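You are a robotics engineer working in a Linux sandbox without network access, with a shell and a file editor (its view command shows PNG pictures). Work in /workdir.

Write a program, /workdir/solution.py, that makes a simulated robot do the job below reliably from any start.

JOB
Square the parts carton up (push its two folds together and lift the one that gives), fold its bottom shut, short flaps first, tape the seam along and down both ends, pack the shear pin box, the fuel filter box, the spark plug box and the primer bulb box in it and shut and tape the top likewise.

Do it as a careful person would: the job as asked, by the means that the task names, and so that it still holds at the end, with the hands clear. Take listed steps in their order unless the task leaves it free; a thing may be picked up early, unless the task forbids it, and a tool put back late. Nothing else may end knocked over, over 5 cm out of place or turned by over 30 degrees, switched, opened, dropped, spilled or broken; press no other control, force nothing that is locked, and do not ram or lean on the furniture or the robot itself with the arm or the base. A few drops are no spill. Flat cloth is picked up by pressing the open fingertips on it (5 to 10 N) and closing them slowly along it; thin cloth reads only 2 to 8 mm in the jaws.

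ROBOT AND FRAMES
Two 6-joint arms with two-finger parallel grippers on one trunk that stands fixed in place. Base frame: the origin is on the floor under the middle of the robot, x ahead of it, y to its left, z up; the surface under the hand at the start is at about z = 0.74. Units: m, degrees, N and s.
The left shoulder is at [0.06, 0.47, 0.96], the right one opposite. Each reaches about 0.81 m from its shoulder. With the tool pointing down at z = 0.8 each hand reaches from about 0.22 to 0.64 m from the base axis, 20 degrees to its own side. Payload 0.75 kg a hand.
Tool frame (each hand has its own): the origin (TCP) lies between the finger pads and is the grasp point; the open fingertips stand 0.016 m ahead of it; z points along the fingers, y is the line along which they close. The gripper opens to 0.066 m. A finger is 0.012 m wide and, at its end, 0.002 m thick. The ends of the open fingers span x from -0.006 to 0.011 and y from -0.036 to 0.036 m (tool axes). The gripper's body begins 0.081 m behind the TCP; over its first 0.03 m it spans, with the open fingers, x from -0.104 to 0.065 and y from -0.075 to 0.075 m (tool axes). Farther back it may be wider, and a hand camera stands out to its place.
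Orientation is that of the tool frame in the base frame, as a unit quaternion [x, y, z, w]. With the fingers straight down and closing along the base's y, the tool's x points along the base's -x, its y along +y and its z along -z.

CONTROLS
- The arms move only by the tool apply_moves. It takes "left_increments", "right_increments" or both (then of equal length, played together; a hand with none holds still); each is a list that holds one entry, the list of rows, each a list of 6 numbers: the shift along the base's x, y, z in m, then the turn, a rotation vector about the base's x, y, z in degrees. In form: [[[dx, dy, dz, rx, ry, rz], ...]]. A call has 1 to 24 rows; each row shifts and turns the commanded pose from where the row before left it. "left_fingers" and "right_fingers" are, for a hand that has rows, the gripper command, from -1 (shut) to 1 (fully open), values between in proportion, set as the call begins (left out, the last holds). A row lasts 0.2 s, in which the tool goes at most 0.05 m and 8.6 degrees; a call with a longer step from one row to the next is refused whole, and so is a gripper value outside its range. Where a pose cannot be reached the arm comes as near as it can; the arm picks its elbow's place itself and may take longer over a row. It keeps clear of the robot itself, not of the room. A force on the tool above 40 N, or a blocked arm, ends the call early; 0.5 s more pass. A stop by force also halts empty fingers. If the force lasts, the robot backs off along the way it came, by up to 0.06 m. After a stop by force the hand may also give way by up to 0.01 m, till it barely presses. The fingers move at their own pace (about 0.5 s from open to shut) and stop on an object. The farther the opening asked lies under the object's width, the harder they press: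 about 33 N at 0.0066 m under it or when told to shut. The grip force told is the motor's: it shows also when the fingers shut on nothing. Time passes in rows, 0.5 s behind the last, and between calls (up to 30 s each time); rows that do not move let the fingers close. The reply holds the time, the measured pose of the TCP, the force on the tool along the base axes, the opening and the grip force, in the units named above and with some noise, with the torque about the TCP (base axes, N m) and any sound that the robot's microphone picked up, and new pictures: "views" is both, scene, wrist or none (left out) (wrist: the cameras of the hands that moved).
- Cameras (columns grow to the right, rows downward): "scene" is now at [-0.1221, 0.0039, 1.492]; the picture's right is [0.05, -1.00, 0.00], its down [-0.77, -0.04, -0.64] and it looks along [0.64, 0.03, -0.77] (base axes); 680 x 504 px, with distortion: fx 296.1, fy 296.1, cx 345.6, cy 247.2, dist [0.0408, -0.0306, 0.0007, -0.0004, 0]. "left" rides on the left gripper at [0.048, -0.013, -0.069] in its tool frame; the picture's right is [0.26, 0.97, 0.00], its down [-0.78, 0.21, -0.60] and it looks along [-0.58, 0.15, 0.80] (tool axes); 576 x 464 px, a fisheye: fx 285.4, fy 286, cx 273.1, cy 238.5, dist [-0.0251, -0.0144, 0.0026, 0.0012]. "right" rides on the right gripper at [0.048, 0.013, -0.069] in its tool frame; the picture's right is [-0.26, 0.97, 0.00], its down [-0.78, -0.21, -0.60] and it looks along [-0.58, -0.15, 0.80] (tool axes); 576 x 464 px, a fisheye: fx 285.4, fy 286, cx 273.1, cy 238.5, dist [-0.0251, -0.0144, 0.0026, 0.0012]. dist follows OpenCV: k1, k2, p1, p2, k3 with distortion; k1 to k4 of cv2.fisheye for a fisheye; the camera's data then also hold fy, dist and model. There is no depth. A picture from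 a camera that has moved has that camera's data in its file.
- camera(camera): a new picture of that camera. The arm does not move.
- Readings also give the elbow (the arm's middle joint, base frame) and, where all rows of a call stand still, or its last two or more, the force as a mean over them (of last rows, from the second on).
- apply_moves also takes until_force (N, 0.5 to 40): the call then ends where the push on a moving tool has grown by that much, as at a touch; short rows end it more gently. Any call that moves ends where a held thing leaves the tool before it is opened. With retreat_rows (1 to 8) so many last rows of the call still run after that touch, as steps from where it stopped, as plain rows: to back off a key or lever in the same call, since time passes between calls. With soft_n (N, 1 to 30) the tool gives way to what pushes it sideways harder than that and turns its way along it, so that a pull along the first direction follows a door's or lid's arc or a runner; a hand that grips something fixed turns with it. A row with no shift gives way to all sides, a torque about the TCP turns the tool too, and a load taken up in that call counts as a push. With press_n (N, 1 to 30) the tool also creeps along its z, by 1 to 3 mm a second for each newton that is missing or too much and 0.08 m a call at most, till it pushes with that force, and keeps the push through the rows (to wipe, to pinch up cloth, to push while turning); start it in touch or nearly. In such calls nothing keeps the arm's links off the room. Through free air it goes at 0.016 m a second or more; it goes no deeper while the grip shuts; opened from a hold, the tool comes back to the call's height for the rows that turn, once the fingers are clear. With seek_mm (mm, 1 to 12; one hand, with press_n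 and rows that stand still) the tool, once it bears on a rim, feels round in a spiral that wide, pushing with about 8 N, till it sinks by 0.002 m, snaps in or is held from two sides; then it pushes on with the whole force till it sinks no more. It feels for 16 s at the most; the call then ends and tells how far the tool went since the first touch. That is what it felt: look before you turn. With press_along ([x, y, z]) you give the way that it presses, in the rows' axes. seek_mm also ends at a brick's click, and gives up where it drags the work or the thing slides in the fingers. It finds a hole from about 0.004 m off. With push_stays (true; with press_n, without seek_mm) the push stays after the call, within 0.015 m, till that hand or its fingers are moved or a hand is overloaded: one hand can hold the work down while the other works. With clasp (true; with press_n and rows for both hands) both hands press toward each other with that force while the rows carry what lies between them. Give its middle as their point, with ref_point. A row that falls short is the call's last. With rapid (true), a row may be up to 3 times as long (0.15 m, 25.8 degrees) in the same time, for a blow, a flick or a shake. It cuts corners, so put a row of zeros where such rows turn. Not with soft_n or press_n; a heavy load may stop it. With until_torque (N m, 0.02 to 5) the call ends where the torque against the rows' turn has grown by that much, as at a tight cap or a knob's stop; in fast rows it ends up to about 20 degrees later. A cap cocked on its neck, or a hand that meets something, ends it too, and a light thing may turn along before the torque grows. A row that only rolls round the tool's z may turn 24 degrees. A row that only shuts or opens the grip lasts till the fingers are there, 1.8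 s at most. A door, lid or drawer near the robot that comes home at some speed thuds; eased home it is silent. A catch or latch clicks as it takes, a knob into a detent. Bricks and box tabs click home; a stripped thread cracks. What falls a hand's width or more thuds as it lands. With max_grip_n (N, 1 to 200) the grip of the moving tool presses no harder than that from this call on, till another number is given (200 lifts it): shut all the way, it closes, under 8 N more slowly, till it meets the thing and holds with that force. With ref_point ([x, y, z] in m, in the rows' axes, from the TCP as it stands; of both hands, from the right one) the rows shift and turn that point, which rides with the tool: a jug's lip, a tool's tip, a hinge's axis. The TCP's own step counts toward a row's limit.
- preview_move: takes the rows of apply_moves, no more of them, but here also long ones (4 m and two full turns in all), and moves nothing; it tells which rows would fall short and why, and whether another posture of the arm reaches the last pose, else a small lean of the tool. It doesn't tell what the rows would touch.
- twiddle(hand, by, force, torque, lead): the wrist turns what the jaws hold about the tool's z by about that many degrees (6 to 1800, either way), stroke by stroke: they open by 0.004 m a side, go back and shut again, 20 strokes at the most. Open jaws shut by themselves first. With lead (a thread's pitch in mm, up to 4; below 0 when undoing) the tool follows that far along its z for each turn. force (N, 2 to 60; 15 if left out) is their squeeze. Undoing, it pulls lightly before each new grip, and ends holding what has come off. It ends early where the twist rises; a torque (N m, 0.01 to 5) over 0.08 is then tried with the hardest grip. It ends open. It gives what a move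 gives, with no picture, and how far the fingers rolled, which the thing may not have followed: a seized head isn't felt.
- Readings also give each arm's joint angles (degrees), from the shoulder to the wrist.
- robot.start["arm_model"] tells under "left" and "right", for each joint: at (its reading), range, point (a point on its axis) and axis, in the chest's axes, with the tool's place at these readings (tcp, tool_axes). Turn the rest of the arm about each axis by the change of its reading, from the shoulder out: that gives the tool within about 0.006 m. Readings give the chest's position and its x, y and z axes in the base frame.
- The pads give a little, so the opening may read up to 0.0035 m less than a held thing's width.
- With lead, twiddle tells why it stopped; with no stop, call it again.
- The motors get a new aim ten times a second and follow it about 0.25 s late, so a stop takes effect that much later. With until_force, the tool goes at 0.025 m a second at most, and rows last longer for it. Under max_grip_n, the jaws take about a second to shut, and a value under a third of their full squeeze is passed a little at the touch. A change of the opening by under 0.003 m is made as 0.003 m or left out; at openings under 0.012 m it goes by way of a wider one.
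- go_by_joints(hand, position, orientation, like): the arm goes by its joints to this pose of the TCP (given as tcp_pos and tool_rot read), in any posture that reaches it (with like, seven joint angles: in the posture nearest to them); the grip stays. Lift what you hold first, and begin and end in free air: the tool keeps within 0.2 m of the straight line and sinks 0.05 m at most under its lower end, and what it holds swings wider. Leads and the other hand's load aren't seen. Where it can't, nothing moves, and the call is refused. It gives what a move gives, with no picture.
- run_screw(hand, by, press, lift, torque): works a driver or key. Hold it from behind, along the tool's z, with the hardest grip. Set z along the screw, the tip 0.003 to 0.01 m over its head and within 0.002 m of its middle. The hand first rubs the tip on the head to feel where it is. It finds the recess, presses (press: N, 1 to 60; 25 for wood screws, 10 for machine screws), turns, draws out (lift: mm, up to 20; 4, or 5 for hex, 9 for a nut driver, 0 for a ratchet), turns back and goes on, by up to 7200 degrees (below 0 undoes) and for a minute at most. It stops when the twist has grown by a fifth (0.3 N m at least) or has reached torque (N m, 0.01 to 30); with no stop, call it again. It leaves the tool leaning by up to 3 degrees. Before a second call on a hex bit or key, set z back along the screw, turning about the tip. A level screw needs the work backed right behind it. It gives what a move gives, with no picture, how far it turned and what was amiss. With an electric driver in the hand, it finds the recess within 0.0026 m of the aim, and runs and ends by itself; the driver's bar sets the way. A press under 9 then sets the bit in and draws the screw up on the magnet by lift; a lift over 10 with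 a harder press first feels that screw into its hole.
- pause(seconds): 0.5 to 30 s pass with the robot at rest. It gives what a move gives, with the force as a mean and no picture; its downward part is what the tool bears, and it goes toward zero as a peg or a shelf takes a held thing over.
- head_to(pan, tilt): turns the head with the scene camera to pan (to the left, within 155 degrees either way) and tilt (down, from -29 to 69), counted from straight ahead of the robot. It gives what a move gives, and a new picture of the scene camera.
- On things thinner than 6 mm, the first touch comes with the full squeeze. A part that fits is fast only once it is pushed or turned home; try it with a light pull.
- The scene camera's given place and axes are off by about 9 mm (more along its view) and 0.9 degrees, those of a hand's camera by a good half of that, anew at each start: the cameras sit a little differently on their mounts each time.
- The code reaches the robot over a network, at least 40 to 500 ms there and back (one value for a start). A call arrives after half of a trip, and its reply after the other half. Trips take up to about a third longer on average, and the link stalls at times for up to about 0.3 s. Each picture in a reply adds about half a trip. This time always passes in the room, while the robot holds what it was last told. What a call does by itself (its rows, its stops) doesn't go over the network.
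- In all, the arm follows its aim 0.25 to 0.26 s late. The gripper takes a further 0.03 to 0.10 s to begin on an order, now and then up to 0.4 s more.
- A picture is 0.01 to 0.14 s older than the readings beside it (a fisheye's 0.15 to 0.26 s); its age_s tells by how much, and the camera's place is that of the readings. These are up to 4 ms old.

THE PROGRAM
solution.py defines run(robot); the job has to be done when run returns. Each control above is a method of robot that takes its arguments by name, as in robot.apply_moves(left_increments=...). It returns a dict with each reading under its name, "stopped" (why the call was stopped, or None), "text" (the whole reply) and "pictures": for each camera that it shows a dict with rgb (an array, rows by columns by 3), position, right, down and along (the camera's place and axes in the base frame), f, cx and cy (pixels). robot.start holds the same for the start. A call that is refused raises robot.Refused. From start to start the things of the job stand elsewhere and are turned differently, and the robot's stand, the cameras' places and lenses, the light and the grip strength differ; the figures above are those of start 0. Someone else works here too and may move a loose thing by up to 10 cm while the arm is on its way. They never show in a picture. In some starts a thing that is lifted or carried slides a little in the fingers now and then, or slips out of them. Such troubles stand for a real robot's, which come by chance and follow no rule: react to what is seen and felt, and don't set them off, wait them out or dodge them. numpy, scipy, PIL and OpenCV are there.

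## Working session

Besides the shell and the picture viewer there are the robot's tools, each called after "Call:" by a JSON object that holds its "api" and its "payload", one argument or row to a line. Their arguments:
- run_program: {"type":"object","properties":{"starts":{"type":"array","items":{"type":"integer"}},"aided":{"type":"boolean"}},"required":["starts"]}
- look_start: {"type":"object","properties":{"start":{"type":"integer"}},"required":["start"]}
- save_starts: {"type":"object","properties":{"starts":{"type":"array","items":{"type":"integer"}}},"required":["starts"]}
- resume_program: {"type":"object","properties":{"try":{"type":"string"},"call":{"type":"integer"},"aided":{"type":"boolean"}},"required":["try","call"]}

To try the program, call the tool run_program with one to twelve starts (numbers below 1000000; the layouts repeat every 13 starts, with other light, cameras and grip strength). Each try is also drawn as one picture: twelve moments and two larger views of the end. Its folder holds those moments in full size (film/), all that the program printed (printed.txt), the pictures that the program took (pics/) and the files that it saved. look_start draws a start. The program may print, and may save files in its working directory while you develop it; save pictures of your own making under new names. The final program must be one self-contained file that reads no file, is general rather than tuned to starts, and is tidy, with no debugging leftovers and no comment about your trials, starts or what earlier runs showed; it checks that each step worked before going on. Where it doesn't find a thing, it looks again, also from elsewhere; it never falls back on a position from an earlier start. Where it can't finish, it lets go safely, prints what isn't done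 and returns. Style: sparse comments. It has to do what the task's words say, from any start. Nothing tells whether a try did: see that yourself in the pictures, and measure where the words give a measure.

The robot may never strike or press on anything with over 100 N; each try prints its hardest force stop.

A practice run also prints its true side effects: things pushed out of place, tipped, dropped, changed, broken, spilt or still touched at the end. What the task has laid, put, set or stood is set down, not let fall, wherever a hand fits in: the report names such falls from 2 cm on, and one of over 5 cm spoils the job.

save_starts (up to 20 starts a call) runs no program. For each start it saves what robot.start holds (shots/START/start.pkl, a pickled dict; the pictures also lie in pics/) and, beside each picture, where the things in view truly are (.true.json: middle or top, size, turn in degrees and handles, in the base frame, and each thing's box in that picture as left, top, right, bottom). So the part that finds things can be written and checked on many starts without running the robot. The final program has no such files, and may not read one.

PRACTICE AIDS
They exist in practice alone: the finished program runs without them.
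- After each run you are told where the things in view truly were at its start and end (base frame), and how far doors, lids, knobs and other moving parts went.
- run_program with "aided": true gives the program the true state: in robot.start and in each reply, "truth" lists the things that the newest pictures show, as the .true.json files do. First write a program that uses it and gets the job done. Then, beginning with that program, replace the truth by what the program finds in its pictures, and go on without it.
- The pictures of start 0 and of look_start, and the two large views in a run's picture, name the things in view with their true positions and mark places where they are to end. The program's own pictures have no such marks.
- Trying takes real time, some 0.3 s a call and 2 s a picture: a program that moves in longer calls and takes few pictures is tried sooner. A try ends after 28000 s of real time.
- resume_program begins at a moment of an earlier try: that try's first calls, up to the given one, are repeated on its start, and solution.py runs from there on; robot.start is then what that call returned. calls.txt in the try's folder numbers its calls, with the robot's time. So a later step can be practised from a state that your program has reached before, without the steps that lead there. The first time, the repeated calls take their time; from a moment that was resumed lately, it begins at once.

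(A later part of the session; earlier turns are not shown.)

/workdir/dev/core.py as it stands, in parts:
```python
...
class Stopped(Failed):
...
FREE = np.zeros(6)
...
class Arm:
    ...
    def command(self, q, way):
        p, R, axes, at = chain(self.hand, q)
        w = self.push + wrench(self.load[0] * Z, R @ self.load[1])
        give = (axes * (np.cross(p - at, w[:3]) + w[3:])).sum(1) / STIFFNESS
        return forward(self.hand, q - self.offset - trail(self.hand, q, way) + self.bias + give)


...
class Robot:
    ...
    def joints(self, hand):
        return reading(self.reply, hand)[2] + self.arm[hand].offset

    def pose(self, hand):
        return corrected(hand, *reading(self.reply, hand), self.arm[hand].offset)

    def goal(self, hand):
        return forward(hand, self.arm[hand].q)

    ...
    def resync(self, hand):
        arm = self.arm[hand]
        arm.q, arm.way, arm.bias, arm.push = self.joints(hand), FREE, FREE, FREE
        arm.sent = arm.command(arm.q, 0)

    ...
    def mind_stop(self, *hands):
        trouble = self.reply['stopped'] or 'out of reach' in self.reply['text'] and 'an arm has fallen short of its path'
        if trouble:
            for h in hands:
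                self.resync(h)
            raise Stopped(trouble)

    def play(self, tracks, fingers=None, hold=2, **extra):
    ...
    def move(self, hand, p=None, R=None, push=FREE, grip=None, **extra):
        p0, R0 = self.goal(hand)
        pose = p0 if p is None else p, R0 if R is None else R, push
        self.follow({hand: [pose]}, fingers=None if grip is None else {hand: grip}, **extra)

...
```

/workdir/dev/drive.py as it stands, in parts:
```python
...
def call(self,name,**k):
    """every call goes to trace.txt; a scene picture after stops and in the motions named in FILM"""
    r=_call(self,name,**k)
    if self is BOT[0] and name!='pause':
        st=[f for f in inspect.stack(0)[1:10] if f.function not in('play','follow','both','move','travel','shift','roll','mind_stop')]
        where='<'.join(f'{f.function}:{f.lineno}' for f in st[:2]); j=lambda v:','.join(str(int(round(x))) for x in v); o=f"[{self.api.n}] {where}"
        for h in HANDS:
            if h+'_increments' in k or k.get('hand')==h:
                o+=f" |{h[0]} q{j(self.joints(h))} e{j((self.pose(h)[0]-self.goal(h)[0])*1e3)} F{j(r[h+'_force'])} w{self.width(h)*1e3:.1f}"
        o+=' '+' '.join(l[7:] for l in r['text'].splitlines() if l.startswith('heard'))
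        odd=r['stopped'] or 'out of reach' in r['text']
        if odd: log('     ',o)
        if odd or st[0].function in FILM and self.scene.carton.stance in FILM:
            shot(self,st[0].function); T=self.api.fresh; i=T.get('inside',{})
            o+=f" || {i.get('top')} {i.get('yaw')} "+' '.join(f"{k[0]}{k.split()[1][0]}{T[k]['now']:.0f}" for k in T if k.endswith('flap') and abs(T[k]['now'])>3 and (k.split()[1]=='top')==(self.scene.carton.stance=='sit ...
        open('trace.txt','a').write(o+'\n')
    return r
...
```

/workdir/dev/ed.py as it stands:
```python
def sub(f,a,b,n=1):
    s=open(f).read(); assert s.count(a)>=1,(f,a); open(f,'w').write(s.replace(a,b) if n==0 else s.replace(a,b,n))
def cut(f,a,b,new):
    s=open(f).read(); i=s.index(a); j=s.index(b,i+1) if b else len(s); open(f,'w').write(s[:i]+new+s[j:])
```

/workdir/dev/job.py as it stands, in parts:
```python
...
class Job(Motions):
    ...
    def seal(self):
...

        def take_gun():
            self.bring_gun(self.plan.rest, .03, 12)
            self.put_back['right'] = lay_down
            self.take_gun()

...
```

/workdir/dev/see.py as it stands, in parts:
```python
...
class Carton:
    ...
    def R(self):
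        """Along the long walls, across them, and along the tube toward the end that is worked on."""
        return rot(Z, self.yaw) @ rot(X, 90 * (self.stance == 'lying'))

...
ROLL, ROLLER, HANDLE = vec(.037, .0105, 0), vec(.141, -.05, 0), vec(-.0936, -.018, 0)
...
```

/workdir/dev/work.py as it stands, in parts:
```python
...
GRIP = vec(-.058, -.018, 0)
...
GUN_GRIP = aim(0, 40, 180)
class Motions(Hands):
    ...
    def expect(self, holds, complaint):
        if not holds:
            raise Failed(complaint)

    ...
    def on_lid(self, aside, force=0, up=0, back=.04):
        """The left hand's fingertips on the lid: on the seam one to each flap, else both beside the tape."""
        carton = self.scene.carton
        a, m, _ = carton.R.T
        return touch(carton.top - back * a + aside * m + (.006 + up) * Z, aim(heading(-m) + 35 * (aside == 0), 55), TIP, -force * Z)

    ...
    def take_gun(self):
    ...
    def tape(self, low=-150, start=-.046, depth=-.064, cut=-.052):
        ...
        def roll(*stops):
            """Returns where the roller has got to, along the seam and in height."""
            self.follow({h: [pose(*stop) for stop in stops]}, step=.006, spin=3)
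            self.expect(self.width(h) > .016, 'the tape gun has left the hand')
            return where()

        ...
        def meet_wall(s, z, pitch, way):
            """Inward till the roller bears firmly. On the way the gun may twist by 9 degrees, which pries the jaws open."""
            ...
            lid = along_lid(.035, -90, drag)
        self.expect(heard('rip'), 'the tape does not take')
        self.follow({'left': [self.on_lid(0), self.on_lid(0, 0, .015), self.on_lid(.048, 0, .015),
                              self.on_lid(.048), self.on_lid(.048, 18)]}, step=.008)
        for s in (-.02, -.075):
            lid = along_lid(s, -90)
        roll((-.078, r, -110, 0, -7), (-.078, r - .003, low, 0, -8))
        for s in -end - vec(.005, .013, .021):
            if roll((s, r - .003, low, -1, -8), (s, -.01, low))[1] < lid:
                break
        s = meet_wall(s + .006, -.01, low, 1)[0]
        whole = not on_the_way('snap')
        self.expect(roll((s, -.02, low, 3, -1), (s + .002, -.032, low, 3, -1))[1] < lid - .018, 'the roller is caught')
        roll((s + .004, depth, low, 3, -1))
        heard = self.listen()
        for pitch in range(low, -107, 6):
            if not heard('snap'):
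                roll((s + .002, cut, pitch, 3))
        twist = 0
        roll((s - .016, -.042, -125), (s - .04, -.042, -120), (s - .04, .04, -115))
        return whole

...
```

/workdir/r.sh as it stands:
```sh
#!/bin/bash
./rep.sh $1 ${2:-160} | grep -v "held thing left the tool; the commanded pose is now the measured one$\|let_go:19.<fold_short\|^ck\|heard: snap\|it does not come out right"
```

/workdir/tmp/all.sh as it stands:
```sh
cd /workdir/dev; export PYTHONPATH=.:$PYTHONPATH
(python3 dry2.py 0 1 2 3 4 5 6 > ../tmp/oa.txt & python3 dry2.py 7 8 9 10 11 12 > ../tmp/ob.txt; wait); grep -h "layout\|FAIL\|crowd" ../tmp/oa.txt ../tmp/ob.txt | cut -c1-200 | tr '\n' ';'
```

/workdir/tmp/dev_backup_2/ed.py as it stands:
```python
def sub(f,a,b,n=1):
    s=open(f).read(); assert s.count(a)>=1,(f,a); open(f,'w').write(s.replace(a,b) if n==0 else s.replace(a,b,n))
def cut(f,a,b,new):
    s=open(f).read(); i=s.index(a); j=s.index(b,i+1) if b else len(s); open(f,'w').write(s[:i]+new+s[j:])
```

```bash
cd /workdir; awk -F'[][]' '$2>=470 && $2<=515' runs/096_start6/trace.txt | grep -v "settle\|grip_gun" | cut -c1-110; cat runs/096_start6/ck.txt; echo; for r in 096_start6 096_start11 096_start12 092_start7 091_start9 092_start10 091_start5; do grep "|l" runs/$r/trace.txt | grep "tape:\|fold_long:42[7]" | awk '{printf "%s %s %s %s; ", $1,$2,$5,$6}' | sed 's/<shut_and_tape:[0-9]*//g'; echo; done
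```

```text
[481] drag_gun:470<<lambda>:204 |r q27,53,61,0,66,36 e1,2,3 F4,5,2 w21.8 
[482] let_go:191<release_gun:460 |r q27,53,61,0,65,35 e0,0,1 F2,1,0 w66.0 
[483] release_gun:462<drag_gun:472 |r q27,47,59,0,74,35 e0,-1,-2 F-1,0,-4 w66.0 
[484] watch:145<look_at:99 |r q16,22,75,5,69,-19 e0,1,-2 F4,2,1 w66.0 
[494] take_gun:478<take_gun:250 |r q17,33,75,29,40,-92 e1,-1,-22 F15,4,-6 w21.8 
[495] take_gun:478<take_gun:250 |r q15,30,82,53,32,-89 e2,-1,-6 F14,4,-5 w21.7 
[496] take_gun:480<take_gun:250 |r q15,25,71,38,44,-70 e2,0,-6 F4,0,-5 w21.7 
[497] tape:540<shut_and_tape:261 |l q44,17,111,89,25,-109 e-1,3,2 F4,-2,4 w66.0 
[498] tape:541<shut_and_tape:261 |r q37,34,41,22,58,-40 e0,1,-2 F-14,-10,-11 w21.7 
[499] tape:542<shut_and_tape:261 |r q37,31,59,26,45,-47 e2,2,-6 F4,2,-4 w21.7 
[501] meet_wall:526<tape:545 |r q39,28,63,25,43,-46 e0,-1,-2 F6,2,-3 w21.8 
[502] meet_wall:526<tape:545 |r q40,28,64,25,43,-45 e-2,1,-3 F9,5,-3 w21.7 
[503] meet_wall:526<tape:545 |r q40,28,64,24,43,-45 e0,0,-4 F4,2,-5 w21.7 
[504] meet_wall:526<tape:545 |r q40,27,64,24,43,-45 e-2,1,-3 F8,5,-2 w21.8 
[505] meet_wall:526<tape:545 |r q41,27,65,24,42,-44 e0,0,-3 F8,4,-3 w21.8 
[506] meet_wall:526<tape:545 |r q41,26,66,24,41,-44 e-2,1,-2 F4,2,-5 w21.8 
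[507] meet_wall:526<tape:545 |r q41,26,66,23,41,-43 e0,1,-3 F9,6,-2 w21.8 
[508] meet_wall:526<tape:545 |r q42,26,67,23,41,-43 e-2,3,-3 F12,7,0 w21.8 
[509] tape:546<shut_and_tape:261 |r q42,25,65,22,43,-41 e-2,1,-1 F2,-2,-7 w21.8 
[510] tape:548<shut_and_tape:261 |r q43,25,59,20,49,-37 e-6,3,3 F-4,-4,-8 w21.8 
[511] tape:550<shut_and_tape:261 |r q43,25,58,20,50,-36 e-8,4,6 F-7,-5,-10 w21.8 
[512] tape:553<shut_and_tape:261 |r q43,25,54,17,52,-35 e-1,0,1 F4,3,-2 w21.8 
[513] along_lid:517<tape:555 |r q43,25,57,18,51,-36 e-4,0,-11 F-3,-2,-6 w21.8 
[514] along_lid:517<tape:555 |r q43,25,60,18,49,-38 e0,-2,-13 F2,1,-3 w21.8 
1:46 2:102 3:106 4:133 5:188 6:219 7:247 8:271 9:288 10:303 11:320 12:336 13:645 14:660 15:673 16:705 17:734 18:799 19:835 20:855 21:875 22:965 23:998 24:1000 
[337] fold_long:416 e-2,0,-3 F-12,3,-2; [338] fold_long:417 e-1,0,-2 F6,-2,0; [342] fold_long:419 e-2,1,-2 F1,-1,-4; [343] fold_long:420 e2,1,1 F8,-1,1; [344] fold_long:422 e0,0,0 F3,-2,11; [345] fold_long:425 e4,1,5 F2,-2,0; [348] fold_long:427 e-3,0,2 F3,-2,14; [368] tape:540 e-3,1,2 F2,-3,16; [389] tape:564 e-1,0,1 F5,-2,22; [435] fold_long:416 e-1,1,0 F-12,3,-1; [436] fold_long:417 e0,1,2 F5,0,0; [439] fold_long:419 e-2,1,-2 F0,0,-4; [440] fold_long:420 e-1,-1,1 F1,-1,-1; [441] fold_long:422 e-2,0,0 F3,-2,11; [442] fold_long:425 e-1,0,-2 F5,-3,0; [445] fold_long:427 e-1,2,1 F0,0,14; [497] tape:540 e-1,3,2 F4,-2,4; [553] fold_long:416 e0,-1,0 F-12,3,-2; [554] fold_long:417 e1,-1,2 F-1,0,-1; [558] fold_long:419 e0,0,-1 F3,0,-4; [559] fold_long:420 e0,-2,3 F-2,0,0; [560] fold_long:422 e-1,-1,0 F1,0,11; [561] fold_long:425 e1,0,-1 F5,-4,-1; [562] fold_long:427 e-1,1,2 F0,-1,12; [582] tape:540 e-2,2,2 F-3,1,15; [605] tape:564 e0,0,1 F6,-3,18; [632] leave_lid:585 e-1,-1,-2 F0,0,-5; [876] fold_long:416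 e-2,-1,-2 F-10,2,0; [877] fold_long:417 e0,-1,0 F-1,0,0; [881] fold_long:419 e1,2,0 F0,2,-4; [882] fold_long:420 e3,1,4 F3,0,0; [883] fold_long:422 e0,0,0 F2,-1,10; [884] fold_long:425 e3,0,5 F3,-1,2; [886] fold_long:427 e-1,0,1 F3,-3,12; [905] tape:540 e-1,3,2 F-1,2,18; [922] tape:564 e0,0,1 F6,-4,19; [952] leave_lid:585 e-1,0,-7 F0,-1,-6; 
[296] fold_long:416 e0,1,-1 F-12,5,-2; [297] fold_long:417 e0,0,0 F8,-3,1; [301] fold_long:419 e-1,2,-1 F-10,6,1; [302] fold_long:420 e3,3,-1 F3,-1,0; [303] fold_long:422 e-2,1,0 F-4,3,9; [304] fold_long:425 e3,2,3 F3,-1,2; [308] fold_long:427 e-2,1,1 F1,-1,13; [327] tape:540 e-3,2,1 F0,-2,15; [347] tape:564 e-1,1,1 F3,-2,20; [374] leave_lid:585 e0,1,-9 F0,-2,-5; [585] fold_long:416 e-1,0,-2 F-10,3,0; [586] fold_long:417 e-2,0,-1 F-4,2,-1; [590] fold_long:419 e2,2,2 F-6,6,2; [591] fold_long:420 e2,1,-1 F3,-2,-2; [592] fold_long:422 e0,0,0 F1,-2,10; [593] fold_long:425 e2,-2,6 F2,-5,1; [597] fold_long:427 e0,1,1 F2,-3,13; [616] tape:540 e-2,2,1 F1,0,14; [638] tape:564 e2,0,1 F4,-2,20; [666] leave_lid:585 e1,0,-7 F9,-6,-3; 
[287] fold_long:416 e1,1,-2 F-12,3,-2; [288] fold_long:417 e0,1,1 F-1,0,-1; [292] fold_long:419 e0,-1,-3 F-9,6,1; [293] fold_long:420 e2,0,-2 F4,-1,0; [294] fold_long:422 e-1,-1,0 F-3,2,12; [295] fold_long:425 e4,1,3 F4,-1,2; [297] fold_long:427 e-3,1,0 F1,-1,11; [316] tape:540 e-4,2,0 F1,-1,15; [336] tape:564 e0,0,1 F-3,2,21; [365] leave_lid:585 e0,0,-7 F0,-1,-4; [585] fold_long:416 e-2,2,-1 F-10,4,0; [586] fold_long:417 e-1,0,2 F3,-1,-1; [590] fold_long:419 e2,1,-2 F-9,6,2; [591] fold_long:420 e4,3,-7 F5,-1,-3; [592] fold_long:422 e1,0,0 F7,-5,10; [593] fold_long:425 e4,1,2 F3,-2,2; [597] fold_long:427 e-3,2,0 F0,-2,12; [615] tape:540 e-4,3,0 F-1,2,16; [635] tape:564 e-1,-1,1 F6,-5,19; [665] leave_lid:585 e-3,0,-8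 F2,-2,-5; 
[276] fold_long:416 e0,0,-6 F-10,4,-1; [277] fold_long:417 e0,0,-3 F0,0,0; [281] fold_long:419 e-1,1,-3 F-8,6,0; [282] fold_long:420 e2,2,-3 F2,-1,-1; [283] fold_long:422 e-1,1,-1 F-3,2,10; [284] fold_long:425 e2,2,1 F1,-2,3; [286] fold_long:427 e-2,2,0 F0,-1,12; [306] tape:540 e-2,5,0 F0,2,17; [379] fold_long:416 e-1,0,0 F-5,1,0; [380] fold_long:417 e0,-1,1 F6,-3,0; [384] fold_long:419 e-1,0,-2 F-8,6,0; [385] fold_long:420 e-1,-1,-1 F2,-3,-1; [386] fold_long:422 e-2,0,-1 F1,-1,12; [387] fold_long:425 e0,0,-1 F0,0,0; [388] fold_long:427 e-2,1,0 F3,-2,10; [407] tape:540 e-2,3,0 F0,2,13; [421] tape:557 e0,1,1 F0,0,18; [449] leave_lid:578 e-1,-1,-2 F0,0,-4; [666] fold_long:416 e-2,1,-6 F-12,4,-1; [667] fold_long:417 e-2,2,-5 F-3,2,0; [671] fold_long:419 e3,4,-1 F4,0,-4; [672] fold_long:420 e3,1,-2 F-2,3,-2; [673] fold_long:422 e1,0,-1 F1,-2,8; [674] fold_long:425 e4,0,5 F3,-2,1; [676] fold_long:427 e-3,0,0 F3,-3,10; [694] tape:540 e-3,1,0 F1,-2,14; [713] tape:557 e0,0,0 F6,-5,16; [743] leave_lid:578 e0,1,-4 F1,-1,-5; 
[280] fold_long:413 e-1,2,-5 F-10,3,-1; [281] fold_long:414 e0,1,-1 F1,0,0; [284] fold_long:416 e0,0,-3 F0,0,-3; [285] fold_long:417 e2,1,-4 F6,-2,0; [286] fold_long:419 e-2,-1,0 F1,-2,12; [287] fold_long:422 e2,1,-1 F2,0,0; [289] fold_long:424 e-1,1,0 F1,-1,13; [309] tape:537 e-2,3,1 F0,-1,13; [328] tape:554 e1,-1,1 F4,-3,20; [356] leave_lid:575 e0,-1,-6 F0,0,-6; [567] fold_long:413 e-2,1,-4 F-10,3,0; [568] fold_long:414 e-1,1,-2 F3,-1,-2; [572] fold_long:416 e-1,2,-4 F1,2,-5; [573] fold_long:417 e0,1,-4 F1,0,-2; [574] fold_long:419 e-1,-1,0 F6,-5,11; [575] fold_long:422 e0,-1,0 F1,-2,1; [576] fold_long:424 e-2,1,1 F0,0,9; [595] tape:537 e-1,1,0 F0,1,15; [614] tape:554 e1,0,1 F2,-1,18; [642] leave_lid:575 e-1,0,-3 F0,0,-5; 
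[258] fold_long:416 e0,-1,-5 F-13,4,-2; [259] fold_long:417 e1,0,-1 F4,-2,0; [263] fold_long:419 e-1,0,-1 F-10,8,1; [264] fold_long:420 e1,1,-2 F-2,1,-2; [265] fold_long:422 e-1,1,0 F-4,2,9; [266] fold_long:425 e3,0,6 F2,-1,1; [268] fold_long:427 e-1,1,1 F2,-3,10; [289] tape:540 e-2,1,1 F1,1,16; [308] tape:557 e0,1,1 F6,-5,19; [337] leave_lid:578 e-2,1,-7 F-2,-1,-5; [553] fold_long:416 e-2,0,-10 F-15,6,0; [554] fold_long:417 e-2,2,-7 F-1,0,0; [558] fold_long:419 e2,0,1 F2,0,-5; [559] fold_long:420 e3,-1,4 F1,2,0; [560] fold_long:422 e-1,-1,0 F4,-4,10; [561] fold_long:425 e4,-2,6 F3,-1,1; [564] fold_long:427 e-2,1,1 F3,-3,11; [582] tape:540 e-4,2,1 F-1,-1,15; [602] tape:557 e0,-1,1 F2,-3,18; [631] leave_lid:578 e-3,0,-5 F-3,0,-4; 
[304] fold_long:413 e-2,1,-1 F-11,4,-2; [305] fold_long:414 e-1,0,0 F-4,1,0; [309] fold_long:416 e0,0,-2 F-9,6,2; [310] fold_long:417 e4,1,-3 F4,-1,0; [311] fold_long:419 e-1,0,1 F0,1,11; [312] fold_long:422 e3,2,3 F5,-3,3; [314] fold_long:424 e-3,1,2 F2,-4,13; [333] tape:537 e-4,3,2 F-1,1,15; [353] tape:554 e0,1,2 F6,-5,20; [382] leave_lid:575 e0,1,-9 F1,-1,-5; [597] fold_long:413 e-3,1,-3 F-10,3,0; [598] fold_long:414 e-2,0,-1 F-3,1,1; [602] fold_long:416 e0,1,-2 F-8,8,2; [603] fold_long:417 e3,1,-4 F8,-2,-3; [604] fold_long:419 e0,1,1 F-1,1,10; [605] fold_long:422 e1,-1,3 F2,-4,0; [608] fold_long:424 e0,2,2 F-1,0,14; [626] tape:537 e0,4,2 F-2,3,15; [648] tape:554 e2,-1,2 F2,-2,18; [677] leave_lid:575 e0,-2,-4 F9,-7,-2; 
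```

```bash
cd /workdir; sed -n '460,466p' runs/096_start6/calls.txt | cut -c1-400; for f in runs/09[1-6]_start*/trace.txt runs/08[89]_start*/trace.txt; do awk -v f=$f '/take_gun:4.*w0.0|take_gun.*\|\|/ {s=$1} /tape:5(3[0-9]|40).*\|l/ {if (s) print f,s,$1,$5,$6; s=""}' $f; done
```

```text
460 838.5 s apply_moves
461 840.1 s apply_moves
462 844.1 s apply_moves
463 844.2 s camera
464 846.5 s pause
465 847.9 s apply_moves
466 849.5 s apply_moves
runs/096_start6/trace.txt [462] [497] e-1,3,2 F4,-2,4
runs/088_start1/trace.txt [895] [1005] e0,1,2 F0,0,17
```

```bash
cd /workdir/dev; PYTHONPATH=.:$PYTHONPATH python3 - <<'E'
from ed import *
sub('core.py','''        if trouble:
            for h in hands:
                self.resync(h)
            raise Stopped(trouble)
''','''        if not trouble:
            return
        for h, arm in self.arm.items():
            if h in hands:
                self.resync(h)
            elif self.reply['stopped']:  # a stop takes the push off the other hand too, till that moves again
                arm.sent = Arm.command(arm, self.joints(h), 0, FREE)
        raise Stopped(trouble)
''')
E
grep -n "def command" -A6 core.py; grep -n "\.command(" *.py | grep -v "^e[0-9]\|^x[0-9]"
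```

```text
166:    def command(self, q, way):
167-        p, R, axes, at = chain(self.hand, q)
168-        w = self.push + wrench(self.load[0] * Z, R @ self.load[1])
169-        give = (axes * (np.cross(p - at, w[:3]) + w[3:])).sum(1) / STIFFNESS
170-        return forward(self.hand, q - self.offset - trail(self.hand, q, way) + self.bias + give)
171-
172-
core.py:261:        arm.sent = arm.command(arm.q, 0)
core.py:267:        p, R = arm.command(q, 0)
core.py:281:                arm.sent = Arm.command(arm, self.joints(h), 0, FREE)
core.py:293:                aims[h].append(arm.command(q, arm.way))
core.py:294:            aims[h] += aims[h][-1:] * (hold - 1) + [arm.command(arm.q, 0)] * (hold > 0)
```

```bash
cd /workdir/dev; PYTHONPATH=.:$PYTHONPATH python3 - <<'E'
from ed import *
sub('core.py','''            if h in hands:
                self.resync(h)
            elif self.reply['stopped']:  # a stop takes the push off the other hand too, till that moves again
                arm.sent = Arm.command(arm, self.joints(h), 0, FREE)
''','''            meant = arm.q, arm.push
            if h in hands or self.reply['stopped']:
                self.resync(h)
            if h not in hands:  # a stop takes the push off the other hand too, till that moves again
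                arm.q, arm.push = meant
''')
sub('work.py','''            if roll((s, r - .003, low, -1, -8), (s, -.01, low))[1] < lid:
                break
        s = meet_wall(s + .006, -.01, low, 1)[0]
        whole = not on_the_way('snap')
        self.expect(roll((s, -.02, low, 3, -1), (s + .002, -.032, low, 3, -1))[1] < lid - .018, 'the roller is caught')
''','''            height = roll((s, r - .003, low, -1, -8), (s, -.01, low))[1]
            if height < lid:
                break
        edge, lid = lid, lid - np.clip(height - lid + .007, 0, .008)
        s = meet_wall(s + .006, -.01, low, 1)[0]
        whole = not on_the_way('snap')
        self.expect(roll((s, -.02, low, 3, -1), (s + .002, -.032, low, 3, -1))[1] < edge - .018, 'the roller is caught')
''')
sub('job.py','''        def take_gun():
            self.bring_gun''','''        def take_gun():
            self.move('left', *self.on_lid(0, 12))
            self.bring_gun''')
sub('drive.py','''        o+=' '+' '.join(l[7:]''','''        if st[0].function in('tape','meet_wall','along_lid') and 'right_increments' in k:
            c=self.scene.carton; o+=' '+'/'.join(j(((P+R@((ROLLER-GRIP)@GUN_GRIP)-c.top-.002*Z)@c.R)*1e3) for P,R in (self.pose('right'),self.goal('right')))
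        o+=' '+' '.join(l[7:]''')
E
cd ..; bash tmp/all.sh; echo
```

```text
layout 0;layout 1;layout 2;layout 3;layout 4;layout 5;layout 6;layout 7;layout 8;layout 9;layout 10;layout 11;layout 12;
```

Call:
{"api": "run_program", "payload": {
  "starts": [16,13,17,21],
  "aided": true
}}

```text
start 16: the program ran to its end; ended at 1409 s after 752 calls; force stops 0; side effects: none; picture: runs/097_start16/film.png
truly, at the start (base frame, m): parts carton middle [0.45, 0.11, 0.742], turned 75.0 degrees; shear pin box middle [0.591, -0.161, 0.752], turned -71.0 degrees; parts carton inside top [0.491, 0.099, 0.813], turned 75.0 degrees; fuel filter box middle [0.273, 0.28, 0.758], turned -36.0 degrees; spark plug box middle [0.247, 0.132, 0.753], turned -24.0 degrees; primer bulb box middle [0.655, 0.09, 0.756], turned 6.0 degrees; parts carton back top flap middle [0.405, 0.267, 0.751], turned to 0.0 degrees (shut 90.0, open 0.0); parts carton left top flap middle [0.365, 0.101, 0.748], turned to 0.0 degrees (shut 90.0, open 0.0); parts carton left wall middle [0.442, 0.081, 0.748], turned to 2.0 degrees (shut 90.0, open 0.0); parts carton back wall middle [0.486, 0.245, 0.751], turned to 178.0 degrees (shut 90.0, open 0.0); parts carton front top flap middle [0.369, 0.132, 0.742], turned to 0.0 degrees (shut 90.0, open 0.0); parts carton left bottom flap middle [0.519, 0.06, 0.748], turned to 0.0 degrees (shut 90.0, open 0.0); parts carton back bottom flap middle [0.567, 0.224, 0.751], turned to 0.0 degrees (shut 90.0, open 0.0); parts carton front bottom flap middle [0.531, 0.088, 0.742], turned to 0.0 degrees (shut 90.0, open 0.0); leaflet middle [0.7, 0.438, 0.873], turned -31.0 degrees
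truly, at the end (base frame, m): parts carton middle [0.436, 0.038, 0.79], turned -22.0 degrees; parts carton back top flap middle [0.391, -0.06, 0.838], turned to 90.4 degrees (shut 90.0, open 0.0); parts carton back wall middle [0.377, -0.093, 0.79], turned to 87.5 degrees (shut 90.0, open 0.0); parts carton right top flap middle [0.469, -0.05, 0.83], turned to 96.2 degrees (shut 90.0, open 0.0); parts carton left top flap middle [0.344, -0.004, 0.83], turned to 96.3 degrees (shut 90.0, open 0.0); parts carton front top flap middle [0.423, 0.005, 0.838], turned to 90.5 degrees (shut 90.0, open 0.0); parts carton left wall middle [0.312, 0.01, 0.79], turned to 92.5 degrees (shut 90.0, open 0.0); parts carton right wall middle [0.501, -0.065, 0.79], turned to 92.5 degrees (shut 90.0, open 0.0)
truly, parts that move: parts carton back top flap turns from 90 (shut) to 0 (open) degrees: 0 at the start, -94.9 to 90.5 on the way, 90.4 at the end; parts carton left top flap turns from 90 (shut) to 0 (open) degrees: 0 at the start, -1.6 to 161.3 on the way, 96.3 at the end; parts carton left wall turns from 90 (shut) to 0 (open) degrees: 2 at the start, 2 to 135 on the way, 92.5 at the end; parts carton back wall turns from 90 (shut) to 0 (open) degrees: 178 at the start, 45 to 178 on the way, 87.5 at the end; parts carton front top flap turns from 90 (shut) to 0 (open) degrees: 0 at the start, -99.2 to 90.5 on the way, 90.5 at the end; parts carton left bottom flap turns from 90 (shut) to 0 (open) degrees: 0 at the start, 0 to 161.7 on the way, 89.9 at the end; parts carton back bottom flap turns from 90 (shut) to 0 (open) degrees: 0 at the start, -7.2 to 90.5 on the way, 90 at the end; parts carton front bottom flap turns from 90 (shut) to 0 (open) degrees: 0 at the start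, -0.2 to 90.5 on the way, 90 at the end

start 13: the program ran to its end; ended at 1423 s after 680 calls; force stops 0; side effects: none; picture: runs/097_start13/film.png
truly, at the start (base frame, m): shear pin box middle [0.334, -0.263, 0.752], turned -90.0 degrees; parts carton inside top [0.304, 0.028, 0.813], turned -89.0 degrees; fuel filter box middle [0.548, 0.179, 0.758], turned 134.0 degrees; spark plug box middle [0.325, 0.206, 0.753], turned 172.0 degrees; primer bulb box middle [0.612, -0.16, 0.756], turned -104.0 degrees; parts carton back wall middle [0.348, -0.111, 0.751], turned to 178.0 degrees (shut 90.0, open 0.0); parts carton back top flap middle [0.431, -0.11, 0.751], turned to 0.0 degrees (shut 90.0, open 0.0); parts carton back bottom flap middle [0.264, -0.112, 0.751], turned to 0.0 degrees (shut 90.0, open 0.0); parts carton left wall middle [0.346, 0.059, 0.748], turned to 2.0 degrees (shut 90.0, open 0.0); parts carton left bottom flap middle [0.266, 0.058, 0.748], turned to 0.0 degrees (shut 90.0, open 0.0); parts carton left top flap middle [0.426, 0.06, 0.748], turned to 0.0 degrees (shut 90.0, open 0.0); parts carton front bottom flap middle [0.262, 0.028, 0.742], turned to 0.0 degrees (shut 90.0, open 0.0); parts carton front top flap middle [0.43, 0.03, 0.742], turned to 0.0 degrees (shut 90.0, open 0.0); red tape gun middle [0.445, -0.406, 0.769], turned 10.0 degrees
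truly, at the end (base frame, m): parts carton middle [0.396, 0.003, 0.79], turned -21.0 degrees; parts carton back top flap middle [0.352, -0.096, 0.838], turned to 90.4 degrees (shut 90.0, open 0.0); red tape gun middle [0.447, -0.404, 0.769], turned 11.0 degrees; parts carton back wall middle [0.339, -0.129, 0.79], turned to 87.5 degrees (shut 90.0, open 0.0); parts carton right top flap middle [0.43, -0.086, 0.831], turned to 95.3 degrees (shut 90.0, open 0.0); parts carton left top flap middle [0.305, -0.041, 0.83], turned to 97.3 degrees (shut 90.0, open 0.0); parts carton front top flap middle [0.384, -0.031, 0.838], turned to 90.5 degrees (shut 90.0, open 0.0); parts carton right wall middle [0.463, -0.1, 0.79], turned to 92.5 degrees (shut 90.0, open 0.0); parts carton left wall middle [0.273, -0.027, 0.79], turned to 92.5 degrees (shut 90.0, open 0.0)
truly, parts that move: parts carton back wall turns from 90 (shut) to 0 (open) degrees: 178 at the start, 45 to 178 on the way, 87.5 at the end; parts carton back top flap turns from 90 (shut) to 0 (open) degrees: 0 at the start, -96.2 to 90.6 on the way, 90.4 at the end; parts carton back bottom flap turns from 90 (shut) to 0 (open) degrees: 0 at the start, -15.7 to 90.5 on the way, 90 at the end; parts carton left wall turns from 90 (shut) to 0 (open) degrees: 2 at the start, 2 to 135 on the way, 92.5 at the end; parts carton left bottom flap turns from 90 (shut) to 0 (open) degrees: 0 at the start, 0 to 160 on the way, 89.7 at the end; parts carton left top flap turns from 90 (shut) to 0 (open) degrees: 0 at the start, -1.4 to 162.6 on the way, 97.3 at the end; parts carton front bottom flap turns from 90 (shut) to 0 (open) degrees: 0 at the start, -0.1 to 90.5 on the way, 90.2 at the end; parts carton front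 top flap turns from 90 (shut) to 0 (open) degrees: 0 at the start, -99.1 to 90.5 on the way, 90.5 at the end

start 17: the program ran to its end; ended at 1454 s after 789 calls; force stops 0; side effects: none; picture: runs/097_start17/film.png
truly, at the start (base frame, m): shear pin box middle [0.304, -0.326, 0.752], turned 38.0 degrees; parts carton inside top [0.382, -0.04, 0.813], turned -84.0 degrees; fuel filter box middle [0.335, 0.139, 0.758], turned -149.0 degrees; spark plug box middle [0.44, 0.191, 0.753], turned 56.0 degrees; primer bulb box middle [0.513, -0.316, 0.756], turned -176.0 degrees; parts carton back bottom flap middle [0.355, -0.183, 0.751], turned to 0.0 degrees (shut 90.0, open 0.0); parts carton back wall middle [0.438, -0.174, 0.751], turned to 178.0 degrees (shut 90.0, open 0.0); parts carton back top flap middle [0.522, -0.165, 0.751], turned to 0.0 degrees (shut 90.0, open 0.0); parts carton front bottom flap middle [0.34, -0.044, 0.742], turned to 0.0 degrees (shut 90.0, open 0.0); parts carton left bottom flap middle [0.341, -0.014, 0.748], turned to 0.0 degrees (shut 90.0, open 0.0); parts carton left wall middle [0.42, -0.005, 0.748], turned to 2.0 degrees (shut 90.0, open 0.0); parts carton front top flap middle [0.507, -0.026, 0.742], turned to 0.0 degrees (shut 90.0, open 0.0); parts carton left top flap middle [0.5, 0.003, 0.748], turned to 0.0 degrees (shut 90.0, open 0.0); red tape gun middle [0.537, -0.469, 0.769], turned 11.0 degrees
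truly, at the end (base frame, m): parts carton middle [0.404, 0.013, 0.79], turned -21.0 degrees; parts carton back top flap middle [0.364, -0.087, 0.838], turned to 90.8 degrees (shut 90.0, open 0.0); parts carton back wall middle [0.351, -0.12, 0.79], turned to 89.7 degrees (shut 90.0, open 0.0); parts carton right top flap middle [0.44, -0.077, 0.829], turned to 97.6 degrees (shut 90.0, open 0.0); parts carton left top flap middle [0.316, -0.029, 0.83], turned to 96.9 degrees (shut 90.0, open 0.0); parts carton front top flap middle [0.391, -0.02, 0.838], turned to 90.8 degrees (shut 90.0, open 0.0); parts carton right wall middle [0.472, -0.09, 0.79], turned to 90.3 degrees (shut 90.0, open 0.0); red tape gun middle [0.541, -0.472, 0.769], turned 10.0 degrees; parts carton left wall middle [0.283, -0.016, 0.79], turned to 90.3 degrees (shut 90.0, open 0.0)
truly, parts that move: parts carton back bottom flap turns from 90 (shut) to 0 (open) degrees: 0 at the start, -11.6 to 90.7 on the way, 90 at the end; parts carton back wall turns from 90 (shut) to 0 (open) degrees: 178 at the start, 45 to 178 on the way, 89.7 at the end; parts carton back top flap turns from 90 (shut) to 0 (open) degrees: 0 at the start, -96.3 to 90.9 on the way, 90.8 at the end; parts carton front bottom flap turns from 90 (shut) to 0 (open) degrees: 0 at the start, 0 to 90.7 on the way, 90.2 at the end; parts carton left bottom flap turns from 90 (shut) to 0 (open) degrees: 0 at the start, 0 to 159.7 on the way, 89.7 at the end; parts carton left wall turns from 90 (shut) to 0 (open) degrees: 2 at the start, 2 to 135 on the way, 90.3 at the end; parts carton front top flap turns from 90 (shut) to 0 (open) degrees: 0 at the start, -97.4 to 90.8 on the way, 90.8 at the end; parts carton left top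 flap turns from 90 (shut) to 0 (open) degrees: 0 at the start, -1.4 to 161.3 on the way, 96.9 at the end

start 21: the program ran to its end; ended at 1450 s after 713 calls; force stops 0; side effects: none; picture: runs/097_start21/film.png
truly, at the start (base frame, m): shear pin box middle [0.278, -0.225, 0.752], turned 59.0 degrees; parts carton inside top [0.377, 0.071, 0.813], turned -98.0 degrees; fuel filter box middle [0.526, 0.239, 0.758], turned 111.0 degrees; spark plug box middle [0.383, 0.275, 0.753], turned 143.0 degrees; primer bulb box middle [0.419, -0.246, 0.756], turned 133.0 degrees; parts carton back bottom flap middle [0.315, -0.061, 0.751], turned to 0.0 degrees (shut 90.0, open 0.0); parts carton back wall middle [0.398, -0.073, 0.751], turned to 178.0 degrees (shut 90.0, open 0.0); parts carton left bottom flap middle [0.343, 0.107, 0.748], turned to 0.0 degrees (shut 90.0, open 0.0); parts carton front bottom flap middle [0.335, 0.077, 0.742], turned to 0.0 degrees (shut 90.0, open 0.0); parts carton left wall middle [0.423, 0.095, 0.748], turned to 2.0 degrees (shut 90.0, open 0.0); parts carton back top flap middle [0.481, -0.086, 0.751], turned to 0.0 degrees (shut 90.0, open 0.0); parts carton left top flap middle [0.502, 0.083, 0.748], turned to 0.0 degrees (shut 90.0, open 0.0); parts carton front top flap middle [0.501, 0.053, 0.742], turned to 0.0 degrees (shut 90.0, open 0.0)
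truly, at the end (base frame, m): parts carton middle [0.391, 0.008, 0.79], turned -18.0 degrees; parts carton back top flap middle [0.356, -0.095, 0.838], turned to 90.7 degrees (shut 90.0, open 0.0); parts carton back wall middle [0.345, -0.129, 0.79], turned to 89.2 degrees (shut 90.0, open 0.0); parts carton left top flap middle [0.304, -0.041, 0.83], turned to 97.5 degrees (shut 90.0, open 0.0); parts carton front top flap middle [0.38, -0.026, 0.838], turned to 90.7 degrees (shut 90.0, open 0.0); red tape gun middle [0.542, -0.412, 0.769], turned 0.0 degrees; parts carton left wall middle [0.271, -0.029, 0.79], turned to 90.8 degrees (shut 90.0, open 0.0)
truly, parts that move: parts carton back bottom flap turns from 90 (shut) to 0 (open) degrees: 0 at the start, -7.5 to 90.7 on the way, 90 at the end; parts carton back wall turns from 90 (shut) to 0 (open) degrees: 178 at the start, 45 to 178 on the way, 89.2 at the end; parts carton left bottom flap turns from 90 (shut) to 0 (open) degrees: 0 at the start, 0 to 158.7 on the way, 89.7 at the end; parts carton front bottom flap turns from 90 (shut) to 0 (open) degrees: 0 at the start, 0 to 90.6 on the way, 90.2 at the end; parts carton left wall turns from 90 (shut) to 0 (open) degrees: 2 at the start, 2 to 135 on the way, 90.8 at the end; parts carton back top flap turns from 90 (shut) to 0 (open) degrees: 0 at the start, -95.2 to 90.9 on the way, 90.7 at the end; parts carton left top flap turns from 90 (shut) to 0 (open) degrees: 0 at the start, -1.4 to 162.4 on the way, 97.5 at the end; parts carton front top flap turns from 90 (shut) to 0 (open) degrees: 0 at the start, -98.6 to 90.7 on the way, 90.7 at the end
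```

```bash
cd /workdir; for s in 16 13 17 21; do echo == $s; ./r.sh 097_start$s 2>/dev/null | cut -c1-170; done; cat rep.sh
```

```text
== 16
== 13
== 17
== 21
#!/bin/bash
# logs of the newest run (all its starts)
cd /workdir; N=$(ls runs | tail -1 | cut -c1-3); for d in $(ls -d runs/${1:-$N}_* | sort -V); do echo "== $d"; cut -c1-${2:-170} $d/out.txt; done
```

```bash
cd /workdir; ./r.sh 097 170
```

```text
== runs/097_start13
   flat (0.435,-0.030,-90) fold (0.390,0.000,-90) seal (0.380,-0.050,-22) pack (0.385,0.000,0) rrll rest [0 0] -31 {'table': 1.2}
   [90] held fuel  (array([-3.,  0.,  1.]), 0)
   [115] held spark (array([-4.,  0.,  1.]), 0)
   [258] fit sta (391,-2,-89.7) a90 s78 l1 r-1 d(0,0,0.5) q0.97 | a89 s96/96 l-0/-4
   [290] fit sta (377,-47,-19.5) a90 s78 l90 r90 d(-7,4,3.5) q0.96 | a93 s96/96 l90/90
   [359] fit sta (384,-47,-22.6) a90 s78 l90 r90 d(8,0,-3.2) q0.95 | a93 s96/96 l90/90
   [366] taped True ###############... ################## 1.00 rrrrrrrrrrrrrrrrrs
   [426] in shear True [-8. -7.] 7 0 0
   [458] in fuel  True [-8. -0.] 8 1 12
   [491] in spark True [-3.  0.] 42 1 7
   [528] in prime True [-2. -7.] 7 1 13
   [567] fit sit (377,-61,-21.8) a90 s84 l-52 r-45 d(-2,-7,0.3) q0.96 | a93 s97/96 l-52/-50
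   [583] fit sit (370,-66,-23.0) a90 s84 l90 r90 d(-7,-5,-1.2) q0.96 | a92 s97/95 l90/90
  !! call 634 heard: rip, snap, rip
   [658] taped True ################## ################## 1.00 rrrrrrrrrrrrrrrrsrrs
== runs/097_start16
   flat (0.480,0.030,-82) fold (0.390,0.020,-90) seal (0.410,-0.010,-22) pack (0.385,0.020,0) llll rest [ -8 -10] -14 {'table': 2.0}
   [87] held shear (array([-3.,  0.,  2.]), 0)
      [148] take_box:218<pick_box:82 |l q33,59,47,-2,37,47 e-2,-1,1 F-1,1,0 w0.0 
   [244] fit lyi (483,33,-37.1) a0 s0 l0 r0 d(3,3,5.8) q0.98 | a2 s0/-0 l0/0
   [328] fit sta (392,22,-88.2) a90 s81 l3 r1 d(-0,2,1.0) q0.96 | a88 s96/96 l0/-1
   [360] fit sta (412,3,-21.8) a90 s81 l90 r90 d(2,14,1.5) q0.96 | a93 s96/96 l90/90
   [435] taped True ###########....... #################. 1.00 rrrrrrrrrrrrrrrrs
   [484] held shear (array([-4.,  0.,  2.]), 0)
   [498] in shear True [-8.  1.] 7 0 0
   [518] held fuel  (array([-3.,  0.,  2.]), 0)
   [530] in fuel  True [-10.   1.] 7 0 9
   [564] in spark True [-7.  2.] 42 0 7
   [599] in prime True [-4.  2.] 7 0 0
   [639] fit sit (408,-21,-21.7) a90 s91 l-51 r-45 d(-4,-9,0.8) q0.95 | a92 s96/96 l-51/-48
  !! call 705 heard: rip, snap, rip
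   [730] taped True ################## ################## 1.00 rrrrrrrrrrrrrrrrrsrs
== runs/097_start17
   flat (0.450,-0.030,-90) fold (0.390,0.000,-90) seal (0.380,-0.050,-22) pack (0.385,0.000,0) rrll rest [0 0] -31 {'table': 2.1}
   [207] fit lyi (458,-15,-90.4) a45 s0 l0 r0 d(7,-4,-0.2) q0.97 | a40 s0/-0 l1/0
   [258] fit sta (392,-2,-88.7) a90 s77 l2 r1 d(-1,-0,0.7) q0.97 | a88 s94/94 l0/-3
   [273] fit sta (390,-47,-23.7) a90 s77 l3 r-0 d(10,3,-1.7) q0.97 | a87 s94/94 l0/-2
   [290] fit sta (384,-41,-20.6) a90 s77 l90 r90 d(-6,6,3.1) q0.96 | a93 s94/94 l90/90
   [346] fit sta (390,-42,-24.7) a90 s77 l90 r90 d(6,-0,-4.1) q0.95 | a91 s94/94 l53/53
   [353] taped False .................. .................. 0.11 
   > [353] not yet: the tape does not take
      [382] take_gun:478<take_gun:251 |r q4,14,125,-37,17,-92 e3,-1,-119 F-1,-1,0 w0.0 
   [468] taped True ###############... #################. 1.00 rrrrrrrrrrrrrrrrs
   [532] in shear True [ 5. -1.] 8 1 12
   [565] in fuel  True [-7.  1.] 8 1 12
   [598] in spark True [-4.  3.] 43 1 11
   [632] in prime True [ 6. -4.] 7 3 11
   [672] fit sit (382,-55,-22.8) a90 s95 l-49 r-48 d(0,-4,-0.6) q0.96 | a90 s96/96 l-50/-49
   [688] fit sit (374,-62,-21.7) a90 s95 l90 r90 d(-8,-7,1.0) q0.97 | a90 s97/96 l91/91
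   [767] taped True ################## ################## 1.00 rrrrrrrrrrrrrrrsrs
== runs/097_start21
   flat (0.435,-0.030,-90) fold (0.390,0.000,-90) seal (0.380,-0.050,-22) pack (0.385,0.000,0) rrll rest [0 0] -24 {'table': 1.5}
      [267] fold_short:370<persist:34 |l q45,27,89,13,54,-141 e-1,-1,0 F1,-1,1 w19.2 |r q44,27,88,14,56,-145 e0,0,-1 F-5,-3,0 w18.7 
   [280] fit sta (394,9,-90.2) a90 s55 l5 r1 d(3,12,-1.5) q0.96 | a87 s97/95 l0/-0
   [313] fit sta (378,-43,-19.9) a90 s55 l90 r90 d(-4,8,2.1) q0.94 | a87 s96/95 l91/91
   [391] taped True ###############... ################## 1.00 rrrrrrrrrrrrrrrrrrs
   [451] in shear True [-1. -6.] 9 0 1
   [487] in fuel  True [-7. -1.] 8 1 12
   [521] in spark True [-6.  1.] 42 1 11
   [555] in prime True [ 2. -9.] 7 0 11
   [595] fit sit (374,-58,-19.0) a90 s87 l-50 r-48 d(-5,-8,2.4) q0.96 | a91 s98/96 l-51/-49
   [692] taped True ################## ################## 1.00 rrrrrrrrrrrrrrrrsrs
```

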